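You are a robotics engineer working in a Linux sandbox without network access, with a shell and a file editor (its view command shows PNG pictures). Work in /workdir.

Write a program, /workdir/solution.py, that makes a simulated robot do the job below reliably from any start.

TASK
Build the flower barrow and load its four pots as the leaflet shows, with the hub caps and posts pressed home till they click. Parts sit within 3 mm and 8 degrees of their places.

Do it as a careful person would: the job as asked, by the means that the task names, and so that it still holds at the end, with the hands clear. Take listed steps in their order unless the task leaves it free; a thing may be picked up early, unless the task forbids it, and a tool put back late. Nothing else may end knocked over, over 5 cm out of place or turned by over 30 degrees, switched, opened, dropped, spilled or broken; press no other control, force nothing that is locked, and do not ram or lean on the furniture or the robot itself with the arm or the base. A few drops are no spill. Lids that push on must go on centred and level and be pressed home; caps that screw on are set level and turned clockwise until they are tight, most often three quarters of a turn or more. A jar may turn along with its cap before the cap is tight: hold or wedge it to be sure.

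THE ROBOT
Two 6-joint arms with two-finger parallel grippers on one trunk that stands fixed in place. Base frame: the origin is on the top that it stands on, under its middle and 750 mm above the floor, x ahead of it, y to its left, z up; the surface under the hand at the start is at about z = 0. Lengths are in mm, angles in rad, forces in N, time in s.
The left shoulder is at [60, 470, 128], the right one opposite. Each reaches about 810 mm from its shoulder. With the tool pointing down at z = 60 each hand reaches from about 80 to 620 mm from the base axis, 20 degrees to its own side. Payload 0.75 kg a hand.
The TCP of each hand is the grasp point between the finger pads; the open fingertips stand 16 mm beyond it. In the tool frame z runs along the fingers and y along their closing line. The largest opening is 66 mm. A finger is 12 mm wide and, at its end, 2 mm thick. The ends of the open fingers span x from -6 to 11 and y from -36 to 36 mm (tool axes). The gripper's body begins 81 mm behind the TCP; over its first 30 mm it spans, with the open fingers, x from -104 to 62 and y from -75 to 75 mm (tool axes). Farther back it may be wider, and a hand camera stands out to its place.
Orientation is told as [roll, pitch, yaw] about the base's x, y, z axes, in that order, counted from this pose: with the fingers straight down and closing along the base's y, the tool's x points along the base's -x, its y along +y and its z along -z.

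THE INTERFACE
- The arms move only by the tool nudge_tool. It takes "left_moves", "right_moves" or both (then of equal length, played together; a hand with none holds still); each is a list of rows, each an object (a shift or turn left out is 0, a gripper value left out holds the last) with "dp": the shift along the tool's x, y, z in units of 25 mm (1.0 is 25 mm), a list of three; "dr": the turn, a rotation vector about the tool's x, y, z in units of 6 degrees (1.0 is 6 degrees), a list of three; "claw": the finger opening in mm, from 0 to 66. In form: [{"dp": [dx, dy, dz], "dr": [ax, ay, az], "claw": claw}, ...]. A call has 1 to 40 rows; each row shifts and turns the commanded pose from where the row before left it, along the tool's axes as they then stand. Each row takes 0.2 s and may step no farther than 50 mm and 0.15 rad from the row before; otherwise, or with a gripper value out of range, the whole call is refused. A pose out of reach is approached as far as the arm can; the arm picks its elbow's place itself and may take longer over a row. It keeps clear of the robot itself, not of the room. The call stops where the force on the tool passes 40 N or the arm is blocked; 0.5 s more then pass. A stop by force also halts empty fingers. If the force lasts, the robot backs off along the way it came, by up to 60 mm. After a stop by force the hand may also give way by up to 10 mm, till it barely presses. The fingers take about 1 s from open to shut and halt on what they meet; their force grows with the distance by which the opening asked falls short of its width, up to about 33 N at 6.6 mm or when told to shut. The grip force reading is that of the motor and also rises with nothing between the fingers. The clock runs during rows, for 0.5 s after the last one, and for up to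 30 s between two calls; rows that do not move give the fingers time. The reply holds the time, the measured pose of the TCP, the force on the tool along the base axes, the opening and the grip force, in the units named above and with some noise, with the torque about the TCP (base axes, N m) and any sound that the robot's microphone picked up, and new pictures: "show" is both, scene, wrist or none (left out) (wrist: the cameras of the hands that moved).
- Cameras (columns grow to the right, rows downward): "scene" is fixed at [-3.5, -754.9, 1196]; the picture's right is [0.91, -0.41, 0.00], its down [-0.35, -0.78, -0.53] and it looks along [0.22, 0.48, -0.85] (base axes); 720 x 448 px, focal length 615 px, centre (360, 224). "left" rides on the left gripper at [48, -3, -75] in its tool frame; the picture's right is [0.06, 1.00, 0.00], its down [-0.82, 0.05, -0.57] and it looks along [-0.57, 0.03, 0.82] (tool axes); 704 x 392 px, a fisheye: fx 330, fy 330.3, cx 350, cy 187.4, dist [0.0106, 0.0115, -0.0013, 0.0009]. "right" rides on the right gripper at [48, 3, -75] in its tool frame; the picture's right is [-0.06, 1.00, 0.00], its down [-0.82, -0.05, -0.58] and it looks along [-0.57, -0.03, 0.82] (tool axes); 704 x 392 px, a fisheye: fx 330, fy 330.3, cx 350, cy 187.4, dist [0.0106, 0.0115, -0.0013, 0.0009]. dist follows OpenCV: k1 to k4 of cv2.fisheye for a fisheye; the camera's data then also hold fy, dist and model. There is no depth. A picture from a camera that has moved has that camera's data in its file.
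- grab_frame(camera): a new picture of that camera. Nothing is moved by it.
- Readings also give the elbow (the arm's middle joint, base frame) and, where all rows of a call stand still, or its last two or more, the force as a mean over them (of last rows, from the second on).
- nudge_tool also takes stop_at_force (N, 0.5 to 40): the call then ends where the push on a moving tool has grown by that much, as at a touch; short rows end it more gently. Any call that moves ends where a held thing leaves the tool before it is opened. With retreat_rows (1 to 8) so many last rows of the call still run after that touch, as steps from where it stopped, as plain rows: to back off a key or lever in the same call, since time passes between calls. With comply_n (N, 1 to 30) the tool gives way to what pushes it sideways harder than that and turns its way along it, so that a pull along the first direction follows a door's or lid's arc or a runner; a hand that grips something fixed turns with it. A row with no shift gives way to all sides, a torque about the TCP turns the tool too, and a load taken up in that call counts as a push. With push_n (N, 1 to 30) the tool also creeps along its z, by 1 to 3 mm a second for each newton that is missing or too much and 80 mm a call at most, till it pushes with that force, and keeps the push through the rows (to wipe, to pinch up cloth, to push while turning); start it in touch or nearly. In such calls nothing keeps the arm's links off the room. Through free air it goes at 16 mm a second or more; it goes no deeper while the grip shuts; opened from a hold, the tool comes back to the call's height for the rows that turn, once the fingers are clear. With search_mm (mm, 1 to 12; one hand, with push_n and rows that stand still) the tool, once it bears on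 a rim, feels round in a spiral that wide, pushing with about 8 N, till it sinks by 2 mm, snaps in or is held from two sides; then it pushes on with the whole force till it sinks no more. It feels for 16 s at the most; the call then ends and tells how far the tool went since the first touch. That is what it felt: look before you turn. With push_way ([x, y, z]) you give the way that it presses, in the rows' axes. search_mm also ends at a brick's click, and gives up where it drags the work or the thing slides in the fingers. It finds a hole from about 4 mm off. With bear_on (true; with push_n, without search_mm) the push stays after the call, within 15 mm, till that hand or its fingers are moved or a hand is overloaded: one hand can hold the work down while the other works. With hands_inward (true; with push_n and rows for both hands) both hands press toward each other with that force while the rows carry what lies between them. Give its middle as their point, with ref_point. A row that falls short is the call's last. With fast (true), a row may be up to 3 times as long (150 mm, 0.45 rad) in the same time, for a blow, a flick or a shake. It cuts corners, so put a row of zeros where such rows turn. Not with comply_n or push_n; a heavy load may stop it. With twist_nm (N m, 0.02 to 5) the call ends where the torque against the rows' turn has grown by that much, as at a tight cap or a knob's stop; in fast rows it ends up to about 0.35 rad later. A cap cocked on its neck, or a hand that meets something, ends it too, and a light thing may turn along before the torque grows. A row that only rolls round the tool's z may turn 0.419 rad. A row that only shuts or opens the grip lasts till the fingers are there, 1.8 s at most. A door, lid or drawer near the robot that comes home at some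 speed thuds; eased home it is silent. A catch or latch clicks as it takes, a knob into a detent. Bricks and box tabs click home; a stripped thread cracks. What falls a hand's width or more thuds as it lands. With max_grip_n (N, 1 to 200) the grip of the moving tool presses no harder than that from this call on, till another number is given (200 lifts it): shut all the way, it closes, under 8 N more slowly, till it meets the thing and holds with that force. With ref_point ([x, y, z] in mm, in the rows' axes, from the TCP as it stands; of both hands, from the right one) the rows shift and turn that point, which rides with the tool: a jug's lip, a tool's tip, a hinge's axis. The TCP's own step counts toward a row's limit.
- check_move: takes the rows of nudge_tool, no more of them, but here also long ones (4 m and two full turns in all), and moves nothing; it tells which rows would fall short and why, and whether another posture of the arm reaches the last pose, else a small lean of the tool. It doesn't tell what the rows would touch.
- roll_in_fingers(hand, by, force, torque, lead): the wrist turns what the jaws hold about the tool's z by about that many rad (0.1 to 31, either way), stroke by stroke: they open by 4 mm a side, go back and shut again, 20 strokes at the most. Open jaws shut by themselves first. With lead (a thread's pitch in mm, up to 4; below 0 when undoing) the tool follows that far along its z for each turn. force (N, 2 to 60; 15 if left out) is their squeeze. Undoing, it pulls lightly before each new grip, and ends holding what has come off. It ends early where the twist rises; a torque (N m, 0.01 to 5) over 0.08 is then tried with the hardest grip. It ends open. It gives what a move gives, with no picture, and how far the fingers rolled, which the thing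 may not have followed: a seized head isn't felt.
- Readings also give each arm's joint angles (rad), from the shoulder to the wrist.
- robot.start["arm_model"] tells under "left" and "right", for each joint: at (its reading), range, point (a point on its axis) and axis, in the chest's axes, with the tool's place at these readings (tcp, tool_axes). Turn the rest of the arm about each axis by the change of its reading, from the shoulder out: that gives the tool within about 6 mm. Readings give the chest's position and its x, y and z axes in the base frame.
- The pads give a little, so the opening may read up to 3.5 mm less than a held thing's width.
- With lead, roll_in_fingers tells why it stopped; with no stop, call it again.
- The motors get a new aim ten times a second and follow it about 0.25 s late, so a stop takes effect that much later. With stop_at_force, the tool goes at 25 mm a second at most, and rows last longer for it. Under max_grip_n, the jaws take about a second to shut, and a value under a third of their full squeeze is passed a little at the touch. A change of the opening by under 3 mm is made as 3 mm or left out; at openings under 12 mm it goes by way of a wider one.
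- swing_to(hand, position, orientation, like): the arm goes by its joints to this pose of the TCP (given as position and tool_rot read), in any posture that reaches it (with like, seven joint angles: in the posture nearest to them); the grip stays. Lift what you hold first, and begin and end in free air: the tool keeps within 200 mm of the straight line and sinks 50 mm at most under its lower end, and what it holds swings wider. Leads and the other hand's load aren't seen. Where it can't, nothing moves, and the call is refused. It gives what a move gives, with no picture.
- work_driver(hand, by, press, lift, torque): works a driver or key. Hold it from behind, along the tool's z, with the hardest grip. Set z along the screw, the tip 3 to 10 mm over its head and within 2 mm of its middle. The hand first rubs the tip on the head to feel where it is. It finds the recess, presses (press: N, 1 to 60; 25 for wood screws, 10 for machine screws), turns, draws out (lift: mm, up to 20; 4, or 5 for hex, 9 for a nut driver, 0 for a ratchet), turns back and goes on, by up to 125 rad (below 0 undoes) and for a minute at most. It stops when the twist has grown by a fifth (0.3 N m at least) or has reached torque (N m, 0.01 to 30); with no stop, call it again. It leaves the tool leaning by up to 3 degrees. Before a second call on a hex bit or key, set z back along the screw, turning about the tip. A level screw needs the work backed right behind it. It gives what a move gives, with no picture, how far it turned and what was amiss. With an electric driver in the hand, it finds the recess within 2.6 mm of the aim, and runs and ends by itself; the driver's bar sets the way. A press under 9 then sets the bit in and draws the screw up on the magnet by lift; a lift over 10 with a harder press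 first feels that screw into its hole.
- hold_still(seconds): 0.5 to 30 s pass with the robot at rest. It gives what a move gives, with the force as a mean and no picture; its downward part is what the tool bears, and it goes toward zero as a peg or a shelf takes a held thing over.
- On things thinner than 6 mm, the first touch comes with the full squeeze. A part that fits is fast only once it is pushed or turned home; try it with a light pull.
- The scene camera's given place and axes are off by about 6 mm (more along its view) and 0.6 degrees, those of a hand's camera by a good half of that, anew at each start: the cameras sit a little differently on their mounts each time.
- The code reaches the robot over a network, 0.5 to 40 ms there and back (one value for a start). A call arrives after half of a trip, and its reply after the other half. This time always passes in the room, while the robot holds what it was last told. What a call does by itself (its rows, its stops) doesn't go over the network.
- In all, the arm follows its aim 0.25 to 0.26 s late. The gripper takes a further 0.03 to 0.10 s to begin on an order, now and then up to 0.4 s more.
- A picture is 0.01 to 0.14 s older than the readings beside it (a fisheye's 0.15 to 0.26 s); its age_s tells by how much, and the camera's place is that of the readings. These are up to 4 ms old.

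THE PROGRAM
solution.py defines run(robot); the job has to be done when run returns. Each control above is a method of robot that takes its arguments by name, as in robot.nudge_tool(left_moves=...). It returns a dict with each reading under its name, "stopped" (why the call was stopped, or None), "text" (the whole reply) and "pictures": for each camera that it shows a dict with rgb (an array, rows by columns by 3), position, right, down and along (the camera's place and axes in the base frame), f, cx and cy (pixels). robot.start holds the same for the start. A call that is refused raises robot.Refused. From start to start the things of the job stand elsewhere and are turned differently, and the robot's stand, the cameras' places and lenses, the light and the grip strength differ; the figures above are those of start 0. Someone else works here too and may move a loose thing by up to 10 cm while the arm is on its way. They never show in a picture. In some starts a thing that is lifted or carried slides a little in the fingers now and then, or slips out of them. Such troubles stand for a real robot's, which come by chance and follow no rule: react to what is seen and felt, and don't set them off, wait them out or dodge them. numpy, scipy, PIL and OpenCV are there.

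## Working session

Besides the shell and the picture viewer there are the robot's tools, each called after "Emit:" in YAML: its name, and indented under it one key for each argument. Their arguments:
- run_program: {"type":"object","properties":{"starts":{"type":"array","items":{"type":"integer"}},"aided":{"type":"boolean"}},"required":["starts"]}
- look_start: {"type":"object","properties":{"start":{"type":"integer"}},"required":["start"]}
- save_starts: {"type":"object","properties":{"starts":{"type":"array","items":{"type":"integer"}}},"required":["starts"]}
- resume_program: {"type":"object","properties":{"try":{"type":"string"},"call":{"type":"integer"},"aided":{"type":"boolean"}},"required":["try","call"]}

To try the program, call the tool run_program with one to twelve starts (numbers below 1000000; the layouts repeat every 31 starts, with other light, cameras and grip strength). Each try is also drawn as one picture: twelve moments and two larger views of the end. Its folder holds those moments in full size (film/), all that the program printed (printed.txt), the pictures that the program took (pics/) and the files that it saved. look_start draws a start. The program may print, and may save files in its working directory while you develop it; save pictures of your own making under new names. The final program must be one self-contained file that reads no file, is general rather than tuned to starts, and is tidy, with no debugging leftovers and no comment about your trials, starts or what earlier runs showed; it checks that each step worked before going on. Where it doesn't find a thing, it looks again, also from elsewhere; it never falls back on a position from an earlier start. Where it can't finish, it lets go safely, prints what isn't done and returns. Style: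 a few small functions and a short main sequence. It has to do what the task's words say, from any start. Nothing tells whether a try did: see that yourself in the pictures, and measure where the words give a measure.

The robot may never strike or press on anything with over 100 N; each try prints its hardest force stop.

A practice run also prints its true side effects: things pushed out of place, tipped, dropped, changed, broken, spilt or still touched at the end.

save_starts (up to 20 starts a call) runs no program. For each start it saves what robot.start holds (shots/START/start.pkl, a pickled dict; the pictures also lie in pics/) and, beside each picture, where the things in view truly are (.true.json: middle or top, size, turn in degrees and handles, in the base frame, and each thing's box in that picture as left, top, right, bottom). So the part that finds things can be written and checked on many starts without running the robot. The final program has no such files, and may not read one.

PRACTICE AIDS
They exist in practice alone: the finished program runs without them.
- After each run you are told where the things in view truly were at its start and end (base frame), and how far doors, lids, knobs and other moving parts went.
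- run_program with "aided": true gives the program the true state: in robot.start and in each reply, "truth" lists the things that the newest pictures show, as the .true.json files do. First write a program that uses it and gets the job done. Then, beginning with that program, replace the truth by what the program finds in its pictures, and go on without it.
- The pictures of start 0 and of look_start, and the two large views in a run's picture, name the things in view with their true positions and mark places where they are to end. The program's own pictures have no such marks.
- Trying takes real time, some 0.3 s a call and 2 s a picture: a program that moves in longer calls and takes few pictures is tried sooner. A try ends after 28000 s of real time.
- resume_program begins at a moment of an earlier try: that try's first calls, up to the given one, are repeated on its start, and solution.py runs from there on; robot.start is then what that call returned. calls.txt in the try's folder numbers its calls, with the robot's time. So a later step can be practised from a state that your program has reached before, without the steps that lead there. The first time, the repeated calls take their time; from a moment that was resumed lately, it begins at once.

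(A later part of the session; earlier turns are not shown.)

```bash
cd /workdir; cat src/e_things.py
```

```text
# ---------------------------------------------------------------- the things

UPRIGHT = [np.eye(4)]
ROUND = [spin("z", a) for a in range(0, 360, 15)]
EITHER_WAY = ROUND[::12]
LEANS = (0, 12, -12, 24, -24)
FLAT = spin("x", 90)


class Kind:
    """What parts of one sort have in common.

    bulk: rough boxes (x, y and z ranges) or upright cylinders (radius, z range) to keep clear of
    grips: the ways to hold it, as (tool pose in its axes, width there, drawback)
    spins: the turns that leave it looking the same
    rests: the ways it can lie on the table
    pegs: the points that must meet their holes, and depth: how far these go in
    play: how much wider than the part the fingers open to take it
    snaps: whether it clicks home
    """

    def __init__(self, shape, bulk, grips=(), spins=EITHER_WAY, rests=UPRIGHT, pegs=(), depth=0, play=14, snaps=False):
        self.shape, self.grips, self.spins, self.rests = shape, grips, spins, rests
        self.pegs, self.depth, self.play, self.snaps = np.array(pegs, float), depth, play, snaps
        self.bulk, skin = [], Shape(11)
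        for *across, zs in bulk:
            ranges = np.array([*across, zs] if len(across) == 2 else [(-across[0], across[0])] * 2 + [zs], float)
            self.bulk.append((shift(*ranges.mean(1)), np.diff(ranges).ravel() / 2, len(across) == 1))
            if len(across) == 2:
                skin.box(*ranges)
            else:
                for z in np.linspace(*zs, 2 + (zs[1] - zs[0]) // 15):
                    skin.ring(z * Z, Z, across[0])
        self.balls = np.c_[skin.points, np.zeros(len(skin.points))]


def grips(pinch, width, tilts, drawback=0, axes=np.eye(4)):
    """Grips at a point, the first tilt being the best."""
    return [(axes @ grip(pinch, tilt), width, drawback + abs(tilt - tilts[0]) / 5) for tilt in tilts]


def flat_grips(pinch, width):
    """Grips across a plate that lies on either face, at either end."""
    x, y, z = pinch
    return [way for i, k in product(SIDES, SIDES) for way in grips((i * x, k * y, z), width, (0,), 15, spin("x", 90 * k))]


def pot_kind(clay, flowers):
    return Kind(pot_shape(clay, flowers), [(21.5, (0, 36)), (15, (36, 50))], grips((0, 0, 30), 42.5, LEANS + (35, -35)), ROUND,
                UPRIGHT + [shift(z=11.6) @ spin("y", 71)], [(0, 0, 0)], 9)


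BODY = Kind(body_shape(), [((-120, 120), (-40, 40), (0, 54)), ((-63, -47), (-69, 69), (22, 38)), ((120, 162), (-32, 32), (44, 53))],
            grips((0, 0, 53.5), 20, LEANS, 0, spin("z", 90)) + grips((0, 0, 53.5), 20, LEANS, 0, spin("z", -90)), UPRIGHT, play=20)
BLOCK = Kind(block_shape(), [((-85, 85), (-100, 100), (0, 20))])
WHEEL = Kind(wheel_shape(), [(29, (-4, 4))], grips((0, 0, 20), 8, (0,), 0, FLAT) + grips((0, 0, 3.5), 58, (50, 45), 10),
             ROUND + [spin("x", 180) @ s for s in ROUND], [shift(z=4), shift(z=29) @ FLAT], [(0, 0, 0)], 16)
CAP = Kind(cap_shape(), [(9, (0, 16))], grips((0, 0, 11.5), 18, (54, 50, 46)) + grips((0, 0, 9), 18, LEANS + (35, -35), 5),
           ROUND, UPRIGHT + [shift(z=9) @ FLAT], [(0, 0, 0)], 8, 18, True)
POTS = {"white pot": pot_kind(PALE, PINK), "blue pot": pot_kind(BLUE, YELLOW),
        "yellow pot": pot_kind(YELLOW, PURPLE), "purple pot": pot_kind(PURPLE, PALE)}
RAIL = Kind(rail_shape(), [((-85, 85), (-3, 3), (-8, 25))],
            [way for x in (0, 50, -50) for way in grips((x, 0, 18), 6, (0, -8, 8), abs(x) / 8)] + flat_grips((43.6, 12, 2), 24.5),
            rests=[shift(z=3) @ FLAT], pegs=[(65, 0, -8), (-65, 0, -8)], depth=8)
POST = Kind(post_shape(), [(6, (-8, 116))], grips((0, 0, 66), 12, LEANS) + grips((-2, 0, 66), 12, (45,), 28) + grips((2, 0, 66), 12, (-45,), 12),
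            ROUND, [shift(y=54, z=6) @ FLAT], [(0, 0, -8)], 8, 18, True)
AWNING = Kind(awning_shape(), [((-122, 122), (-30, 30), (0, 23))],
              [way for x, tilt in product((0, 45, -45, 85, -85), LEANS)
               for way in grips((x, 0, 6.5 + abs(tilt) / 10), 59, (tilt,), abs(x) / 3 + abs(tilt) / 5)], pegs=[(108, 0, 11), (-108, 0, 11)], depth=11)
SIGN = Kind(sign_shape(), [((-35, 35), (-2, 2), (-9, 24))],
            [way for x in (0, 16, -16) for way in grips((x, 0, 15), 4, LEANS, abs(x) / 4)] + flat_grips((24, 12, 3), 24),
            rests=[shift(z=2) @ FLAT], pegs=[(10, 0, -9), (-10, 0, -9)], depth=9)
LEAFLET = Kind(leaflet_shape(), [((15 * i, 193), (-213, 213), (0, 29 * i + 29)) for i in range(9)])
STAND = Kind(Shape(), [(48, (0, 110)), ((-250, 15), (-28, 28), (0, 600))])
FOOT = Kind(Shape(), [(104, (0, 18)), (74, (0, 85)), (62, (0, 170)), ((-200, -60), (-52, 52), (0, 65))])
UNSEEN = Kind(Shape(), [((-100, 700), (-650, 650), (0, 140)), ((440, 700), (-340, 340), (0, 200)), ((475, 700), (-340, 340), (0, 265))])
BARROW = Kind(Shape(), [((-122, 122), (-40, 40), (0, 170)), ((-84, -26), (-78, 78), (0, 59)), ((120, 162), (-32, 32), (0, 53))])

ON_TABLE = {"body": BODY, "block": BLOCK, "awning": AWNING, "leaflet": LEAFLET, **POTS, "cap 1": CAP, "cap 2": CAP}
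ON_BLOCK = {"wheel 1": (WHEEL, shift(46, 78, 37) @ FLAT), "wheel 2": (WHEEL, shift(-40, 78, 37) @ FLAT),
            "rail 1": (RAIL, shift(0, -75, 20)), "rail 2": (RAIL, shift(0, -30, 20)),
            "post 1": (POST, shift(0, 25, 20)), "post 2": (POST, shift(-55, 25, 20)), "sign": (SIGN, shift(52, 25, 20))}


class Thing:
    """A thing with its pose relative to what carries it: another thing, a hand or (None) the table.

    While it is lost, its pose is where it was last; its homes are the (carrier, pose) that it may have dropped into.
    """

    def __init__(self, name, kind, local=np.eye(4), parent=None, lost=False):
        self.name, self.kind, self.local, self.parent, self.lost = name, kind, local, parent, lost
        self.homes = [(parent, local)] if parent else []

    @property
    def pose(self):
        return self.local if self.parent is None else self.parent.pose @ self.local

    @property
    def root(self):
        return self.parent.root if isinstance(self.parent, Thing) else self

    def put(self, pose, parent):
        self.local, self.parent = rigid(pose if parent is None else inverse(parent.pose) @ pose), parent

    def rides_on(self, carrier):
        return self is carrier or self.parent is carrier or isinstance(self.parent, Thing) and self.parent.rides_on(carrier)

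    def ground(self):
        """Takes out the small tilt and rise that sightings have given to the body or the block under it."""
        if self.root.kind in (BODY, BLOCK) and self.root.parent is None:
            self.root.local = level(self.root.local)


class Room:
    """What an arm has to keep clear of: the table, these things, and the balls that cover the other arm."""

    def __init__(self, things, others=np.zeros((0, 4))):
        bulk = [(thing.pose @ box, half, round_) for thing in things for box, half, round_ in thing.kind.bulk]
        self.frames = np.array([inverse(box)[:3] for box, _, _ in bulk]).reshape(-1, 3, 4)
        self.halves = np.array([half for _, half, _ in bulk]).reshape(-1, 3)
        self.rounds, self.others = np.array([round_ for _, _, round_ in bulk], bool), others

    def gap(self, balls, fine=False, table=True):
        """The least clearance; if fine, that of small balls counts for more, as fingertips may go near."""
        middle = balls[:, :3].mean(0)
        reach = norm(balls[:, :3] - middle).max() + 70
        near = norm(np.maximum(abs(self.frames @ np.append(middle, 1)) - self.halves, 0)) < reach
        gaps = balls[:, 2] if table else np.full(len(balls), 99.0)
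        if near.any():
            local = abs(self.frames[near, :, :3] @ balls[:, :3].T + self.frames[near, :, 3:])
            rounds = self.rounds[near]
            local[rounds, 0], local[rounds, 1] = np.hypot(local[rounds, 0], local[rounds, 1]), 0
            out = local - self.halves[near, :, None]
            gaps = np.minimum(gaps, (np.sqrt((np.maximum(out, 0) ** 2).sum(1)) + np.minimum(out.max(1), 0)).min(0))
        others = self.others[norm(self.others[:, :3] - middle) < reach + 55]
        if len(others):
            gaps = np.minimum(gaps, (cdist(balls[:, :3], others[:, :3]) - others[:, 3] - 6).min(1))
        gaps = gaps - balls[:, 3]
        return (gaps / np.clip(balls[:, 3] / 6, 0.25, 1)).min() if fine else gaps.min()

    def gap_to(self, thing, pose):
        return self.gap(move_balls(pose, thing.kind.balls), table=False)


class Cell:
    """The two arms and all that is known of the table; clicks has an entry for each push fit that was heard to go home."""

    def __init__(self, robot):
        self.clicks = []
        self.left, self.right = self.arms = Arm(robot, "left", self.clicks), Arm(robot, "right", self.clicks)
        self.left.mate, self.right.mate = self.right, self.left
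        self.things = [Thing(name, kind, shift(z=-999), lost=True) for name, kind in ON_TABLE.items()]
        self.things += [Thing(name, kind, slot, self["block"]) for name, (kind, slot) in ON_BLOCK.items()]
        self.things += [Thing("foot", FOOT, shift(*arm.shoulder[:2])) for arm in self.arms]
        self.things += [Thing("stand", STAND), Thing("unseen", UNSEEN)]
        self.dice, self.ready, self.done, self.handled = np.random.default_rng(0), False, [], self["body"]

    def __getitem__(self, name):
        return next(thing for thing in self.things if thing.name == name)

    def riders(self, carrier):
        return [thing for thing in self.things if thing.rides_on(carrier)]

    def load(self, arm):
        return next((thing for thing in self.things if thing.parent is arm), None)

    @property
    def free_arms(self):
        return [arm for arm in self.arms if not self.load(arm)] or self.arms

    def laden_hand(self, arm):
        back = inverse(arm.pose)
        return np.vstack([hand_balls(round(arm.width))] + [move_balls(back @ t.pose, t.kind.balls) for t in self.riders(arm)])

    def room(self, arm):
        return Room([t for t in self.things if not t.rides_on(arm)], arm.mate.filled([arm.mate.pose], arm.mate.width))

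    def standing(self, without=()):
        """The things that no hand holds."""
        return [t for t in self.things if t.root.parent is None and not any(map(t.rides_on, without))]

    def scenery(self, without=()):
        shape = Shape()
        for thing in self.things:
            if not (thing in without or thing.lost or thing.root.lost):
                shape.include(thing.kind.shape, thing.pose)
        return shape

    def figure(self, thing):
        """A thing's shape with what it carries. Fitted parts add edges, but wheels wobble and pickets are too much alike."""
        shape, fitted = copy(thing.kind.shape), [job.name for job in self.done if self[job.name].kind not in (WHEEL, RAIL)]
        for rider in self.riders(thing):
            if not (rider is thing or rider.lost):
                shape.include(rider.kind.shape, inverse(thing.pose) @ rider.pose, rider.name in fitted)
        return shape

    def cover(self, view, without=()):
        """Everything that may hide something in a view."""
        return self.scenery(without).include(view.hands)

    def route(self, arm, goal):
        """Joint angles that lead to the goal, clear of everything."""
        room, hand, start = self.room(arm), self.laden_hand(arm), arm.joints

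        def gap_at(joints):
            pose = arm.forward(joints)
            return pose, min(room.gap(arm.balls(joints, hand)), foot_gap(pose))

        def clear(joints, ends=(gap_at(start), gap_at(goal))):
            pose, gap = gap_at(joints)
            return gap > min(14, *(its_gap - 1.5 + 0.15 * apart(pose, end) for end, its_gap in ends))

        def passable(a, b):
            return all(map(clear, self.dice.permutation(between(arm, [a, b]))))

        if passable(start, goal):
            return between(arm, [start, goal])
        trees = [[start]], [[goal]]
        for attempt in range(600):
            mine, theirs = trees[attempt % 2], trees[1 - attempt % 2]
            if attempt < 10:
                way, corner = mine[0], raised(arm, mine[0][0], 110 + 50 * (attempt // 2))
            else:
                way = mine[self.dice.integers(len(mine))]
                corner = withdrawn(arm, way[-1], self.dice)
            if corner is not None and passable(way[-1], corner):
                mine.append(way + [corner])
                for other in sorted(theirs, key=lambda other: len(other) + norm(other[-1] - corner))[:5]:
                    if passable(corner, other[-1]):
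                        return between(arm, (mine[-1] + other[::-1])[::1 - 2 * (attempt % 2)])
        raise NoWay(f"the {arm.name} arm finds no clear way")

    def travel(self, arm, goal):
        joints = arm.backward(goal)
        if comfort(joints) < -0.05:
            raise Trouble(f"the {arm.name} arm can't reach its goal")
        arm.follow(self.route(arm, joints))

    def park(self, arm):
        rest = shift(250, -420 * arm.side, 290) @ DOWN
        if apart(arm.pose, rest) > 40:
            self.travel(arm, rest)

    def park_both(self):
        with suppress(NoWay):
            self.park(self.right)
        self.park(self.left)
        self.park(self.right)


def raised(arm, joints, height):
    """The joints with the tool lifted to this height, drawn in as far as the reach demands."""
    pose = arm.forward(joints)
    inward = unit((arm.shoulder - pose[:3, 3]) * [1, 1, 0])
    for draw in range(0, 160, 10):
        lifted = arm.backward(shift(*draw * inward + max(0, height - pose[2, 3]) * Z) @ pose)
        if height > pose[2, 3] and comfort(lifted) >= min(0, comfort(joints)) and abs(lifted - joints).max() < 1.6:
            return lifted
    return None


def withdrawn(arm, joints, dice):
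    """The joints after a random step, most often up, back along the tool or toward the shoulder."""
    pose = arm.forward(joints)
    ways = np.array([Z, -pose[:3, 2], unit((arm.shoulder - pose[:3, 3]) * [1, 1, 0]), unit(dice.normal(size=3))])
    moved = arm.backward(shift(*dice.random(4) ** 2 * 130 @ ways) @ pose)
    if moved is None or abs(moved - joints).max() > 1.6:
        return None
    return np.clip(moved + dice.normal(0, [0.1, 0, 0, 0.3, 0.3, 0.8]) * (dice.random() < 0.4), LOWEST, HIGHEST)


def between(arm, corners):
    """Short steps from corner to corner, with a pause at each."""
    path = []
    for a, b in zip(corners, corners[1:]):
        count = int(max(apart(arm.forward(a), arm.forward(b)) / 32, abs(b - a).max() / 0.125)) + 1
        path += [a + (b - a) * (i + 1) / count for i in range(count)] + [b]
    return path[:-1]
```

```bash
cd /workdir; cat src/g_skills.py
```

```text
# ---------------------------------------------------------------- handling

RISE = 1.2  # how far a hand rides up when it presses sideways


def backed_off(tool, share=1.0):
    return shift(z=22 * share) @ tool @ shift(z=-28 * share)


def eyeing(tool):
    """The pose from which the camera sees what the fingers are to take."""
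    return shift(z=20) @ tool @ shift(16, 0, -45)


def take_poses(tool):
    return [tool, backed_off(tool, 0.5), eyeing(tool)]


def put_poses(kind, place, hold):
    """The tool's poses with the part in its place, before it, and after letting go."""
    return [place @ hold, shift(z=40) @ place @ shift(z=kind.depth + 11) @ hold, backed_off(place @ hold)]


def ease(arm, room, poses, opening):
    """How well the hand can take these poses, by clearance, joint range and past troubles; below 0 it can't."""
    joints = [arm.backward(pose) for pose in poses] if poses[0][2, 2] < -0.4 else [None]
    room_to_move = min(map(comfort, joints))
    if room_to_move < 0 or abs(np.diff(joints, axis=0)).max() > 0.7:
        return -1.0
    hand, gap = hand_balls(min(OPEN, round(opening))), min(14.0, *map(foot_gap, poses))
    for q in joints:
        balls = arm.balls(q, hand)
        gap = min(gap, room.gap(balls, fine=True, table=False))
        if gap < 0 or (balls[:, 2] < balls[:, 3] - 1).any():
            return -1.0
    troubles = sum(norm(joints[0] - other) < 0.5 for other in arm.shunned)
    return (gap + 30 * min(room_to_move, 0.45) - 4 * poses[0][2, 2]) * 0.7 ** troubles


def take_hold(cell, arm, part, hold, width):
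    """Closes the fingers on a part, with the tool at this pose in the part's axes."""
    if arm.claw != OPEN:
        arm.set_claw(OPEN)
    part.ground()
    cell.handled = part
    cell.travel(arm, eyeing(part.pose @ hold))
    view = arm.look()
    carried = isinstance(part.parent, Thing) and sight(cell, view, part.parent, LOOSE, 10).good
    if not sight(cell, view, part, NUDGED if carried else LOOSE, 5 if carried else 10, alone=True).good:
        raise Trouble(f"the {part.name} isn't where it was")
    opening = min(OPEN, width + part.kind.play)
    if opening < OPEN:
        arm.set_claw(opening)
    arm.settle(backed_off(part.pose @ hold, 0.45), 2, 2, lax=Z)
    arm.settle(part.pose @ hold, 1.6, 3)
    arm.set_claw(0)
    if not max(0.5, width - 5) < arm.width < width + 4:
        withdraw(arm, opening)
        raise Trouble(f"the fingers didn't close on the {part.name}")
    part.put(part.pose, arm)
    part.local = shift(y=-apply(part.local @ hold, PINCH)[1]) @ part.local


def lift(arm):
    arm.slide(shift(z=14) @ arm.pose, 4, free=False, rest=0)
    arm.slide(shift(z=25) @ arm.pose)


def withdraw(arm, opening):
    arm.set_claw(min(OPEN, opening))
    arm.slide(backed_off(arm.pose, 0.5), 6, free=False, rest=0)
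    arm.slide(backed_off(arm.pose, 0.8))


def set_down(cell, arm, thing, spot):
    def tool(height):
        return shift(z=height) @ spot @ inverse(thing.local)

    cell.travel(arm, tool(22))
    sight_load(cell, arm.look(), thing)
    arm.settle(tool(6), 2.5, 2)
    arm.slide(tool(-1.5), 3, free=False)
    thing.put(shift(*(thing.pose - spot)[:2, 3]) @ spot, None)
    withdraw(arm, arm.width + 7)


def shed(cell, arm):
    """Lowers what a hand holds onto a free spot till it touches, and lets go; the thing then counts as lost."""
    thing, hand, room = cell.load(arm), cell.laden_hand(arm), Room(cell.standing())
    tools = [shift(x, -y * arm.side, hand[:, 2].max() + 30) @ DOWN for x, y in product(range(200, 450, 40), range(100, 450, 40))]
    cell.travel(arm, max(tools, key=lambda tool: min(90, room.gap(move_balls(tool, hand), table=False)) - apart(tool, arm.pose) / 50))
    arm.push(-Z, 4, 28)
    arm.relax()
    thing.put(level(thing.pose), None)
    thing.lost = True
    withdraw(arm, OPEN)


def touch(cell, arm, hold):
    """Sets shut fingertips on the barrow."""
    body = cell["body"]
    if arm.claw != OPEN:
        arm.set_claw(OPEN)
    cell.travel(arm, backed_off(body.pose @ hold, 1.5))
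    if not sight(cell, arm.look(), body, LOOSE, 15).good:
        raise Trouble("the body isn't where it was")
    arm.set_claw(0)
    arm.settle(shift(z=8) @ body.pose @ hold, 2.5, 2)
    arm.slide(body.pose @ hold, 3, free=False, rest=0)


def press_till_click(cell, arm):
    """Presses straight down, ever harder, till all push fits have clicked, and eases off the same way."""
    spot, lead, forces = arm.pose, np.zeros(3), [5, 11, 17, 22, 26, 30, 33]
    while forces:
        arm.press([(shift(*lead) @ spot, -forces[0] * Z)])
        lead += 0.7 * (apply(spot, PINCH) - apply(arm.pose, PINCH)) * [1, 1, 0]
        forces = forces[1:] if len(cell.clicks) < PUSH_FITS else []
    arm.press([(shift(*lead * share) @ spot, -17 * share * Z) for share in (1, 0.5, 0)] + [(shift(z=8) @ spot, 0 * Z)])


class Fitting:
    """A part on its way into its seat on a base."""

    def __init__(self, cell, job):
        self.cell, self.job, self.part, self.base = cell, job, cell[job.name], cell[job.base]
        self.kind, self.misses, self.on_posts = self.part.kind, [], self.part.kind in (AWNING, SIGN)
        self.clicks = sum(cell[j.name].kind.snaps for j in JOBS[:JOBS.index(job) + 1])

    @property
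    def arm(self):
        return self.part.parent

    @property
    def place(self):
        return self.base.pose @ self.job.seat

    @property
    def inward(self):
        return -self.place[:3, 2]

    @property
    def pegs(self):
        return apply(self.part.local, self.kind.pegs)

    @property
    def clicked(self):
        """Whether all push fits up to this one have been heard to click home."""
        return len(self.cell.clicks) >= self.clicks

    def tool(self, out, aside=(0, 0), skew=0.0):
        """The tool's pose with the part so far out of its seat."""
        return self.place @ shift(*aside, out) @ spin("z", skew) @ inverse(self.part.local)

    def offsets(self):
        """Where the pegs are, in the seat's axes, from where they belong."""
        return apply(inverse(self.place) @ self.part.pose, self.kind.pegs) - self.kind.pegs

    def entered(self):
        offsets, upright = self.offsets(), -self.inward @ self.part.pose[:3, 2] > 0.95
        return bool(upright and offsets[:, 2].max() < self.kind.depth - 3.5 and norm(offsets[:, :2]).max() < 4)

    def lodged(self):
        """Tells whether the part, left to itself, has its pegs in their holes; it is then given the axes of its seat."""
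        if self.part.parent in self.cell.arms:
            return False
        self.part.local = self.part.local @ max(self.kind.spins, key=lambda s: (inverse(self.place) @ self.part.pose @ s).trace())
        if self.entered():
            self.part.put(self.part.pose, self.base)
        return self.entered()

    def look(self):
        """Corrects how the part lies in the fingers and where the base is."""
        view = self.arm.look()
        held = sight_load(self.cell, view, self.part, *(END_ON, ()) if self.kind in (RAIL, SIGN) else ())
        if self.kind is AWNING:
            self.watch()
        else:
            base = sight(self.cell, view, self.base, NUDGED)
            if base.quality < 0.65:
                base = sight(self.cell, view, self.base, SHOVED, 16)
            if not (base.good or base.hidden):
                raise Trouble(f"the {self.base.name} isn't where it was")
        if held.quality < 0.3 or self.kind is AWNING and not held.good:
            raise Trouble(f"the {self.part.name} lies askew in the fingers")

    def watch(self):
        """Has the other hand see where the base is under the part, which hides it from its own camera."""
        view = self.arm.mate.look()
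        part = search(self.cell, view, self.part, WATCHED, 8)
        view.pose = shift(*(self.part.pose - part.pose)[:3, 3]) @ view.pose
        self.base.ground()
        if not (part.good and sight(self.cell, view, self.base, WATCHED_BASE, 16).good):
            raise Trouble(f"the {self.base.name} isn't where it was")

    def witness(self):
        """Has the other hand look across the part, which its own camera sees end on; tells whether that saw it."""
        cell, part = self.cell, self.part
        view = look_at(cell, [part, self.base], [self.arm.mate], (200, 320), self.arm.pose[:3, 1]).look()
        base = search(cell, view, self.base, ROUGH, 10)
        view.pose = self.base.pose @ inverse(base.pose) @ view.pose
        return base.good and (sight_rail(cell, view, part) if self.kind is RAIL else sight_load(cell, view, part, SIDE_ON).good)

    def approach(self):
        """Brings the part near its seat, and sees how the two lie to each other."""
        cell, arm, self.misses = self.cell, self.arm, []
        self.base.ground()
        cell.travel(arm, shift(z=32) @ self.tool(self.kind.depth + 11))
        if self.kind is AWNING:
            look_at(cell, [self.part, self.base, cell["post 1"], cell["post 2"]], [arm.mate], (270, 380), clearance=55)
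            return self.look()
        view = arm.look()
        seen = sight_load(cell, view, self.part, *(END_ON, ()) if self.kind is RAIL else ()).good
        if not sight(cell, view, self.base, LOOSE, 16).good:
            raise Trouble(f"the {self.base.name} isn't where it was")
        if self.kind in (RAIL, SIGN):
            seen = self.witness() or self.witness()
            cell.park(arm.mate)
        if not seen:
            raise Trouble(f"the {self.part.name} lies askew in the fingers")

    def doubt(self):
        """How far off the pegs may be across their holes: most of all along the camera's sight."""
        ray = unit(apply(inverse(self.place), self.arm.view.pose[:3, 3]) - self.kind.pegs.mean(0))[:2]
        return 1.4 * np.eye(2) + np.outer(ray, ray) * (self.kind is not AWNING)

    def likeliest(self):
        """Where the hole most likely is, given where the pegs have missed it."""
        grid = np.array(list(product(np.arange(-3.9, 4, 0.3), repeat=2)))
        odds = np.exp(-norm(grid @ np.linalg.inv(self.doubt())) ** 2 / 1.5)
        for miss in self.misses:
            odds *= 1 - 0.7 * np.exp(-norm(grid - miss) ** 2 / 1.5)
        return grid[odds.argmax()]

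    def lower(self, aside):
        """Lets the part down in short steps, each aimed anew so as not to bend the posts, till it is well in or held up."""
        for sunk in (-0.5, 2, 4.5, 7):
            self.arm.slide(self.tool(self.kind.depth - sunk, aside), free=False)
            if self.offsets()[:, 2].mean() > self.kind.depth - sunk + 3:
                break

    def wiggle(self, aside):
        """Presses the pegs on their holes and, till they go in, rubs them round."""
        arm, depth, push, skew = self.arm, self.kind.depth, self.job.touch * self.inward, 1.2 * (len(self.kind.pegs) > 1)
        ring = [self.tool(depth - 2, aside + self.doubt() @ [cos(a), sin(a)], skew * sin(a * 1.5)) for a in np.arange(1, 12) * pi / 4]
        for poses in ring[:6], ring[6:] + [self.tool(depth - 2, aside)]:
            if not self.entered():
                arm.press([(pose, push) for pose in poses], self.pegs.mean(0))

    def peck(self):
        """Sets the pegs on their holes and feels for these; tells whether they went in."""
        arm, depth, aside, push = self.arm, self.kind.depth, self.likeliest(), self.job.touch * self.inward
        for out in (11, 7.5, 4.5):
            arm.slide(self.tool(depth + out, aside))
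        self.look()
        arm.settle(self.tool(depth + 2.5, aside), 0.9, 4, self.pegs, self.inward)
        aside = aside - RISE * Z @ self.place[:3, :2]
        if self.on_posts:
            self.lower(aside)
        else:
            steps = [(self.tool(depth - 2, aside), k * push) for k in (0, 0.3, 0.6, 1)]
            arm.press([(self.tool(depth + 0.5, aside), 0 * push)] + steps, self.pegs.mean(0))
        tried = self.offsets()[:, :2].mean(0)
        if self.kind is not AWNING:
            self.wiggle(aside)
        if self.kind.snaps:
            arm.push(self.inward, 7, 6, comply_n=2)
        self.look()
        if self.entered() or self.kind.snaps and self.clicked:
            return True
        self.misses.append(tried)
        self.back_out()
        return False

    def back_out(self):
        """Draws the part clear of its seat, if it is near."""
        offsets = self.offsets()
        if norm(offsets).min() < self.kind.depth + 12:
            self.arm.relax()
            self.arm.slide(shift(*self.inward * min(-2, offsets[:, 2].min() - self.kind.depth - 6)) @ self.arm.pose, 4, free=False)

    def insert(self):
        """Finds the holes with the pegs, in a few rounds of tries."""
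        for _ in range(2):
            self.approach()
            if any(self.peck() for _ in range(4)):
                return
        raise Trouble(f"the {self.part.name} didn't go in")

    def push_home(self, again):
        """Pushes the part in, ever harder, till it is home; a push fit has to click. A cap slides in the fingers, so one push is all."""
        for attempt in range(again, again + (1 if self.kind is CAP else 3)):
            self.arm.push(self.inward, min(30, 18 + 5 * attempt) if self.kind.snaps else 4 + 3 * attempt, comply_n=2)
            self.look()
            if self.clicked if self.kind.snaps else self.offsets()[:, 2].max() < 1.5:
                return
            if not self.entered():
                raise Trouble(f"the {self.part.name} has missed its seat")

    def let_go(self):
        arm = self.arm
        if not self.on_posts:
            arm.relax()
        self.part.homes.append((self.base, self.job.seat))
        self.part.put(self.place if self.on_posts or self.kind.snaps and self.clicked else self.part.pose, self.base)
        withdraw(arm, arm.width + 7)
        arm.set_claw(OPEN)

    def fit(self, lodged):
        """Takes the held part home and lets go; after a trouble it leaves the part clear of its seat, or home."""
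        try:
            if not lodged:
                self.insert()
            if lodged or not self.on_posts:
                self.push_home(lodged)
        except Trouble:
            if not (self.kind.snaps and self.clicked):
                self.back_out()
                raise
        self.let_go()

    def home(self, arm=None):
        """Looks whether the part sits in its place, first with this hand from where it is; a push fit must have clicked."""
        cell, part, rail = self.cell, self.part, self.kind is RAIL
        for attempt in range(3):
            if attempt or rail or not arm:
                arm = look_at(cell, [part, self.base], cell.free_arms, across=self.place[:3, 1] if rail else None)
            view = arm.look()
            seen = sight(cell, view, self.base, LOOSE, 10).good and (
                sight_rail(cell, view, part) if rail else sight(cell, view, part, SEATED, 6, alone=True).good)
            if seen and abs(self.offsets()).max() < 2.8 and -self.inward @ part.pose[:3, 2] > cos(radians(6)):
                if self.clicked or not self.kind.snaps:
                    part.local = self.job.seat
                return self.clicked or not self.kind.snaps
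        return False
```

```bash
cd /workdir; cat src/h_plans.py src/i_main.py
```

```text
# ---------------------------------------------------------------- planning

class Job:
    """A part and its seat on a base, the force to feel for that with, and where and how hard to hold the deck down."""

    def __init__(self, name, seat, base="body", touch=7, steady_at=(), weight=14):
        self.name, self.seat, self.base, self.touch, self.steady_at, self.weight = name, seat, base, touch, steady_at, weight
        self.on_body = seat if base == "body" else AWNING_SEAT @ seat


def on_axle(side, out):
    return shift(-55, side * out, 30) @ spin("x", -90 * side)


AWNING_SEAT = shift(z=148.1)
OVER_AXLE = ((-50, 0, 54), (-50, 22, 54), (-50, -22, 54), (0, 0, 54))
HANDLE_END = ((108, 0, 54), (104, 26, 54), (104, -26, 54))
RIDGE = ((-60, 0, 171), (88, 0, 171))
JOBS = [Job("wheel 1", on_axle(1, 56.3), touch=6, steady_at=OVER_AXLE, weight=18),
        Job("wheel 2", on_axle(-1, 56.3), touch=6, steady_at=OVER_AXLE, weight=18),
        Job("cap 1", on_axle(1, 60.5), touch=6.5, steady_at=OVER_AXLE, weight=29),
        Job("cap 2", on_axle(-1, 60.5), touch=6.5, steady_at=OVER_AXLE, weight=29),
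        Job("white pot", shift(-75, 0, 45)), Job("blue pot", shift(-25, 0, 45)),
        Job("yellow pot", shift(25, 0, 45)), Job("purple pot", shift(75, 0, 45)),
        Job("rail 1", shift(0, -32, 54)), Job("rail 2", shift(0, 32, 54)),
        Job("post 1", shift(-108, 0, 54), steady_at=HANDLE_END), Job("post 2", shift(108, 0, 54)),
        Job("awning", AWNING_SEAT, touch=3.5), Job("sign", shift(z=23), base="awning", touch=4)]
PUSH_FITS = 4
MIDDLE = shift(230)
NO_BALLS = np.zeros((0, 4))


class Way:
    """A way to handle a part: the arm and its hold, the part's spins where it is taken and put, and the other hand's hold."""

    def __init__(self, arm, hold, width, drawback):
        self.arm, self.hold, self.width, self.drawback = arm, hold, width, drawback
        self.taken = self.put = np.eye(4)
        self.steadying = self.filled = None

    def rate_take(self, room, kind, pose):
        poses = [(take_poses(pose @ s @ self.hold), s) for s in kind.spins]
        score, self.taken = max(((ease(self.arm, room, tools, self.width + kind.play), s) for tools, s in poses), key=first)
        return score

    def puts(self, room, kind, place):
        """Yields (ease, spin) for each way round that the part can be put in its place."""
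        for s in kind.spins:
            score = ease(self.arm, room, put_poses(kind, place, s @ self.hold), self.width + 7)
            if score >= 0:
                yield score, s

    def take(self, cell, part, lodged=False):
        """Takes the part, unless it is lodged out of where it is, and gives it the axes that it will have in its place."""
        part.local = part.local @ self.taken @ inverse(self.put)
        cell.park(self.arm.mate)
        if part.parent is not self.arm:
            take_hold(cell, self.arm, part, self.put @ self.hold, self.width)
            if not lodged:
                lift(self.arm)


def all_ways(cell, kind):
    return [Way(arm, *way) for arm, way in product(cell.arms, kind.grips)]


def takes(cell, part, without=()):
    """(ease, way) for each way to have a part in a hand."""
    if part.parent in cell.arms:
        return [(30, Way(part.parent, inverse(part.local), part.parent.width, 0))]
    room = Room(cell.standing([part, *without]))
    ways = [(way.rate_take(room, part.kind, part.pose), way) for way in all_ways(cell, part.kind) if not cell.load(way.arm)]
    return [way for way in ways if way[0] >= 0]


def clearance(one, other):
    """The gap between the larger balls of two arms."""
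    one, other = one[one[:, 3] > 4], other[other[:, 3] > 4]
    return (cdist(one[:, :3], other[:, :3]) - one[:, 3:] - other[:, 3]).min() - 6


class Site:
    """The body at a pose among other things."""

    def __init__(self, pose, things):
        self.pose, self.around, self.room = pose, Room(things), Room(things + [Thing("body", BODY, pose)])
        self.steadyings = cache(self.find_steadyings)

    def find_steadyings(self, arm, spots):
        """The ways, best first, to press on the barrow at one of these spots: (ease, hold, balls that the arm fills)."""
        ways = []
        for (rank, spot), tilt, s in product(enumerate(spots), (0, 20, -20, 38, -38), ROUND[::3]):
            hold = shift(*spot) @ s @ grip((0, 0, 4.5 + abs(tilt) / 20), tilt)
            poses = [self.pose @ hold, backed_off(self.pose @ hold, 1.5)]
            score = ease(arm, self.around, poses, 0) * (1 - rank / 12 - abs(tilt) / 200)
            if score > 0:
                ways.append((score, hold, arm.filled(poses, 0)))
        return sorted(ways, key=first, reverse=True) if spots else [(99, None, None)]

    def rate_fitting(self, job, kind, way, enough=99):
        """How well a part can be fitted this way, with the other hand's help; notes the best spin and help in the way."""
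        best, place = -1.0, self.pose @ job.on_body
        for score, s in way.puts(self.room, kind, place):
            if score > best:
                tools = put_poses(kind, place, s @ way.hold)
                filled = way.arm.filled(tools, way.width + 7)
                filled = np.vstack([filled, move_balls(backed_off(tools[0], 3) @ inverse(tools[0]), filled[-len(filled) // 3:])])
            for its_score, hold, balls in self.steadyings(way.arm.mate, job.steady_at):
                joint_score = min(score, its_score)
                if joint_score <= best:
                    break
                joint_score = joint_score if hold is None else min(joint_score, 2 * clearance(filled, balls))
                if joint_score > max(0, best):
                    best, way.put, way.steadying, way.filled = joint_score, s, hold, filled
            if best > enough:
                break
        return best


def site_of(cell, job):
    """The body where it stands. The fingers fit between the pots, so these don't count for a rail."""
    part, body = cell[job.name], cell["body"]
    pots = [cell[name] for name in POTS if part.kind is RAIL and cell[name].parent is body]
    return Site(body.pose, [thing for thing in cell.standing([part] + pots) if thing is not body])


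def plan_job(cell, job, lodged):
    """The best way to take a part and fit it, or None."""
    part, site, ways = cell[job.name], site_of(cell, job), []
    for take, way in [(30, way) for way in all_ways(cell, part.kind)] if lodged else takes(cell, part):
        put = site.rate_fitting(job, part.kind, way)
        way.taken = way.put if lodged else way.taken
        if put >= 0:
            ways.append((min(take, put) + put / 4 - way.drawback, way))
    return max(ways, key=first, default=(0, None))[1]


def rate_site(site, jobs, takers):
    """How well the jobs can be done at a site, and the balls that the hands then fill."""
    scores, filled = [], []
    for job in jobs:
        kind, ways = takers[job.name]
        best = (-1.0, None)
        for way in ways:
            share = 1 - way.drawback / 80
            if best[0] < 22 * share:
                best = max(best, (site.rate_fitting(job, kind, way, 24) * share, way.filled), key=first)
        if best[0] < 4:
            return -99, None
        scores.append(best[0])
        filled.append(best[1])
    return min(scores) + np.mean(scores) / 2, np.vstack(filled)


def takers_of(cell, job, due):
    """The part's kind, and the ways to hold it in its turn; unless it is due, also those that need it moved first."""
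    part, gone = cell[job.name], [cell["body"]] + [cell[j.name] for j in JOBS[:JOBS.index(job)]]
    direct = [way for score, way in takes(cell, part, gone) if score > 3]
    moved = [Way(way.arm, way.hold, way.width, way.drawback + 30) for way in all_ways(cell, part.kind)]
    return part.kind, sorted(direct + moved * (part.parent is None and not due or not direct), key=lambda way: way.drawback)


def in_the_way(things, spot):
    barrow = Room([Thing("barrow", BARROW, spot)])
    return [t for t in things if t.parent is None and barrow.gap_to(t, t.pose) < (45 if t.kind is AWNING else 20)]


def make_room(cell, jobs):
    """Stands the body where these jobs can be done, after clearing that spot."""
    body = cell["body"]
    things, takers, rated = cell.standing([body]), {job.name: takers_of(cell, job, job is jobs[0]) for job in jobs}, []
    spots = [shift(x, y) @ spin("z", a) for x, y, a in product(range(170, 320, 20), range(-110, 71, 20), range(0, 360, 15))]
    spots.sort(key=lambda spot: norm((spot - MIDDLE)[:2, 3] * [1, 1.3]) + 90 * abs(spot[1, 0]))
    for spot in [level(body.pose)] + spots:
        blocking = in_the_way(things, spot)
        if all(t.kind.grips for t in blocking):
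            score, filled = rate_site(Site(spot, [t for t in things if t not in blocking]), jobs, takers)
            if score > 0:
                drawback = 4 * len(blocking) + apart(spot, MIDDLE) / 15 + 2 * (apart(spot, level(body.pose)) > 0.01)
                rated.append((score - drawback, spot, blocking, filled))
        if len(rated) == 16:
            break
    if not rated:
        raise Trouble("there is no room to work on the barrow")
    _, spot, blocking, filled = max(rated, key=first)
    for thing in sorted(blocking, key=lambda t: t.kind is AWNING):
        move(cell, thing, lambda: free_spots(cell, thing, spot, filled))
    if body.parent or apart(spot, level(body.pose)) > 0.01:
        move(cell, body, lambda: [spot])


def free_spots(cell, thing, barrow_at, filled=NO_BALLS, near=(280, -260)):
    """Yields poses, best first, in which a loose thing can lie clear of everything."""
    room = Room(cell.standing([thing]) + [Thing("barrow", BARROW, barrow_at)], filled)
    for rest in [rest for rest in thing.kind.rests if rest[2, 3] < 15]:
        turns = [0] if thing.kind.pegs.size == 3 and rest[2, 2] == 1 else range(0, 180, 30)
        spots = [shift(x, y) @ spin("z", a) @ rest for x, y, a in product(range(120, 500, 25), range(-440, 300, 25), turns)]
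        spots = [(room.gap_to(thing, spot), spot) for spot in spots]
        yield from (spot for gap, spot in sorted(spots, key=lambda way: apart(way[1], shift(*near)) / 12 - min(60, way[0])) if gap > 25)


def carry(cell, thing, spots):
    """Picks a thing up and stands it on the first of these spots that can be reached; tells whether there was one."""
    room, ways = Room(cell.standing([thing])), takes(cell, thing)
    for spot in islice(spots, 200 * bool(ways)):
        puts = [(min(take, put) - way.drawback, way, s) for take, way in ways for put, s in way.puts(room, thing.kind, spot) if put > 3]
        if puts:
            _, way, way.put = max(puts, key=first)
            way.take(cell, thing)
            set_down(cell, way.arm, thing, spot)
            return True
    return False


def empty_hands(cell, but=None):
    """Puts down whatever else the hands hold."""
    for arm in cell.arms:
        load = cell.load(arm)
        if load not in (None, but) and not carry(cell, load, free_spots(cell, load, cell["body"].pose)):
            shed(cell, arm)


def move(cell, thing, spots):
    """Carries a thing to one of the spots that a function gives, after emptying the hands if need be."""
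    if not carry(cell, thing, spots()):
        empty_hands(cell, thing)
        if not carry(cell, thing, spots()):
            raise Trouble(f"the {thing.name} can't be moved")


def meeting_poses(giver, given, taken):
    """The poses of a part, in the air between the arms, at which hands with these two holds can meet."""
    down, across = unit(given[:3, 2] + taken[:3, 2]), unit(given[:3, 2] - taken[:3, 2]) * giver.side
    axes = np.eye(4)
    axes[:3, :3] = [np.cross(across, -down), across, -down]
    spots = (shift(220, 0, 170), shift(220, 0, 270), shift(240, -150, 170)) if abs(given[:3, 2] @ taken[:3, 2]) < 0.6 else ()
    return [spot @ spin("z", a) @ axes for spot, a in product(spots, (0, 25, -25))]


def hand_over(cell, part, wanted):
    """Passes a part to the other hand, which takes it in one of the wanted ways; tells whether that could be done."""
    room, kind, meetings = Room(cell.standing([part])), part.kind, []
    for (take, give), way, s in product(takes(cell, part), wanted, kind.spins[::len(kind.spins) // 12 + 1]):
        given, taken = give.taken @ give.hold, s @ way.hold
        if way.arm is give.arm.mate and norm(apply(given, PINCH) - apply(taken, PINCH)) > 30:
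            for pose in meeting_poses(give.arm, given, taken):
                giving, taking = [pose @ given, backed_off(pose @ given, 1.3)], take_poses(pose @ taken)
                score = min(take, ease(give.arm, room, giving, OPEN), ease(way.arm, room, taking, OPEN))
                if score > 0:
                    score = min(score, 12 + 2 * clearance(give.arm.filled(giving, give.width), way.arm.filled(taking, way.width)))
                    meetings.append((score - way.drawback / 2, score, give, way, taken, pose))
    _, score, give, way, taken, pose = max(meetings, key=first, default=[0] * 6)
    if score > 0:
        give.put = give.taken
        give.take(cell, part)
        cell.travel(give.arm, pose @ inverse(part.local))
        sight_load(cell, give.arm.look(), part)
        take_hold(cell, way.arm, part, taken, way.width)
        withdraw(give.arm, give.width + 16)
    return score > 0


def make_way(cell, job):
    """Lays the part elsewhere, passes it to the other hand or moves the barrow, so that a job becomes possible."""
    part, site, body = cell[job.name], site_of(cell, job), cell["body"]
    wanted = [way for way in all_ways(cell, part.kind) if site.rate_fitting(job, part.kind, way, 15) > 2]
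    if wanted:
        room, near = Room(cell.standing([part])), (200, np.mean([way.arm.shoulder[1] for way in wanted]) / 3)
        spots = free_spots(cell, part, body.pose, near=near) if part.kind not in (RAIL, SIGN) else ()
        if carry(cell, part, (spot for spot in spots if any(way.rate_take(room, part.kind, spot) > 10 for way in wanted))):
            return
    if hand_over(cell, part, wanted):
        return
    if wanted and part.parent in cell.arms:
        empty_hands(cell)
    else:
        make_room(cell, JOBS[JOBS.index(job):])


# ---------------------------------------------------------------- building

def do_job(cell, job):
    """Picks a part up, fits it while the other hand holds the barrow, and checks it."""
    fitting, part = Fitting(cell, job), cell[job.name]
    empty_hands(cell, part)
    cell.handled = part
    if fitting.lodged() and (fitting.clicked or not part.kind.snaps) and fitting.home():
        return
    lodged = fitting.lodged()
    way = plan_job(cell, job, lodged) or make_way(cell, job) or plan_job(cell, job, lodged := fitting.lodged())
    if way is None:
        raise Trouble(f"there is no way to fit the {job.name}")
    arm, helper = way.arm, way.arm.mate
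    way.take(cell, part, lodged)
    if job.steady_at:
        if not lodged and clearance(helper.filled([cell["body"].pose @ way.steadying], OPEN), arm.filled([arm.pose], OPEN)) < 70:
            cell.park(arm)
        touch(cell, helper, way.steadying)
        helper.push(-Z, job.weight, 12, bear_on=True)
    fitting.fit(lodged)
    if job.steady_at:
        helper.relax()
        withdraw(helper, 0)
    if not fitting.home(helper if part.kind is AWNING else arm):
        raise Trouble(f"the {job.name} isn't home")
    if job.steady_at:
        cell.park_both()


def press_posts(cell):
    """Presses on the awning's ridge, toward either end, till the posts that it has loosened have clicked home again."""
    body, awning = cell["body"], cell["awning"]
    for spot in RIDGE * 3:
        if awning.parent is body and len(cell.clicks) < PUSH_FITS:
            site = Site(body.pose, [thing for thing in cell.standing() if thing not in (body, awning)])
            ways = [(score, hold, arm) for arm in cell.arms for score, hold, _ in site.steadyings(arm, (spot,))]
            for _, hold, arm in sorted(ways, key=first)[-1:]:
                cell.park(arm.mate)
                touch(cell, arm, hold)
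                press_till_click(cell, arm)
                withdraw(arm, 0)


def draw_back(cell):
    """Raises the hands and parks them; a part that has left the fingers counts as lost."""
    for arm in cell.arms:
        load = cell.load(arm)
        arm.relax()
        if load:
            arm.set_claw(0)
        if load and arm.width < 0.5:
            load.put(level(load.pose), None)
            load.lost = True
        higher = arm.backward(backed_off(arm.pose))
        higher = higher if comfort(higher) > -0.05 else raised(arm, arm.joints, arm.pose[2, 3] + 45)
        if higher is not None and arm.pose[2, 3] < 250:
            arm.shunned.append(arm.joints)
            arm.follow(between(arm, [arm.joints, higher]), free=False)
        if not cell.load(arm):
            arm.set_claw(OPEN)
    cell.park_both()


def recover(cell):
    """After a trouble: draws the hands back, and finds the body and whatever else may have moved."""
    draw_back(cell)
    for arm in cell.arms:
        if cell.load(arm) and sight_load(cell, arm.look(), cell.load(arm)).quality < 0.4:
            shed(cell, arm)
            cell.park(arm)
    doubtful = [cell["body"], cell.handled, cell.handled.root]
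    survey(cell, [t for t in cell.standing() if t in doubtful or t.lost and t.pose[2, 3] > -500])


def persist(cell, step):
    """Does a step; after a trouble it recovers and tries again."""
    for attempt in range(7):
        try:
            if attempt:
                recover(cell)
            return step()
        except Trouble:
            if attempt == 6:
                raise


def get_ready(cell):
    """Calibrates the cameras and the joints, and finds everything on the table."""
    for arm in cell.arms:
        cell.park(arm)
        calibrate_mount(arm)
    survey(cell, [cell["body"]])
    persist(cell, lambda: calibrate_joints(cell))
    persist(cell, lambda: survey(cell, [cell[name] for name in ON_TABLE], 5))
    cell.things.remove(cell["unseen"])
    cell.ready = True


def match_caps(cell):
    """Names the caps so that each lies toward the side of the barrow that it is for."""
    one, two = cell["cap 1"], cell["cap 2"]
    if (one.pose - two.pose)[:3, 3] @ cell["body"].pose[:3, 1] < 0:
        one.name, two.name = two.name, one.name


def build(cell):
    get_ready(cell)
    persist(cell, lambda: make_room(cell, JOBS))
    match_caps(cell)
    for job in JOBS:
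        persist(cell, lambda: do_job(cell, job))
        cell.done.append(job)
        persist(cell, lambda: press_posts(cell))
        del cell.clicks[Fitting(cell, job).clicks:]
        for arm in cell.arms:
            arm.shunned.clear()


def run(robot):
    cell = Cell(robot)
    try:
        build(cell)
    except Trouble as trouble:
        print(f"Gave up, as {trouble}. Not done: {', '.join(job.name for job in JOBS if job not in cell.done)}.")
    for step in draw_back, empty_hands, draw_back:
        with suppress(Trouble):
            step(cell)
```

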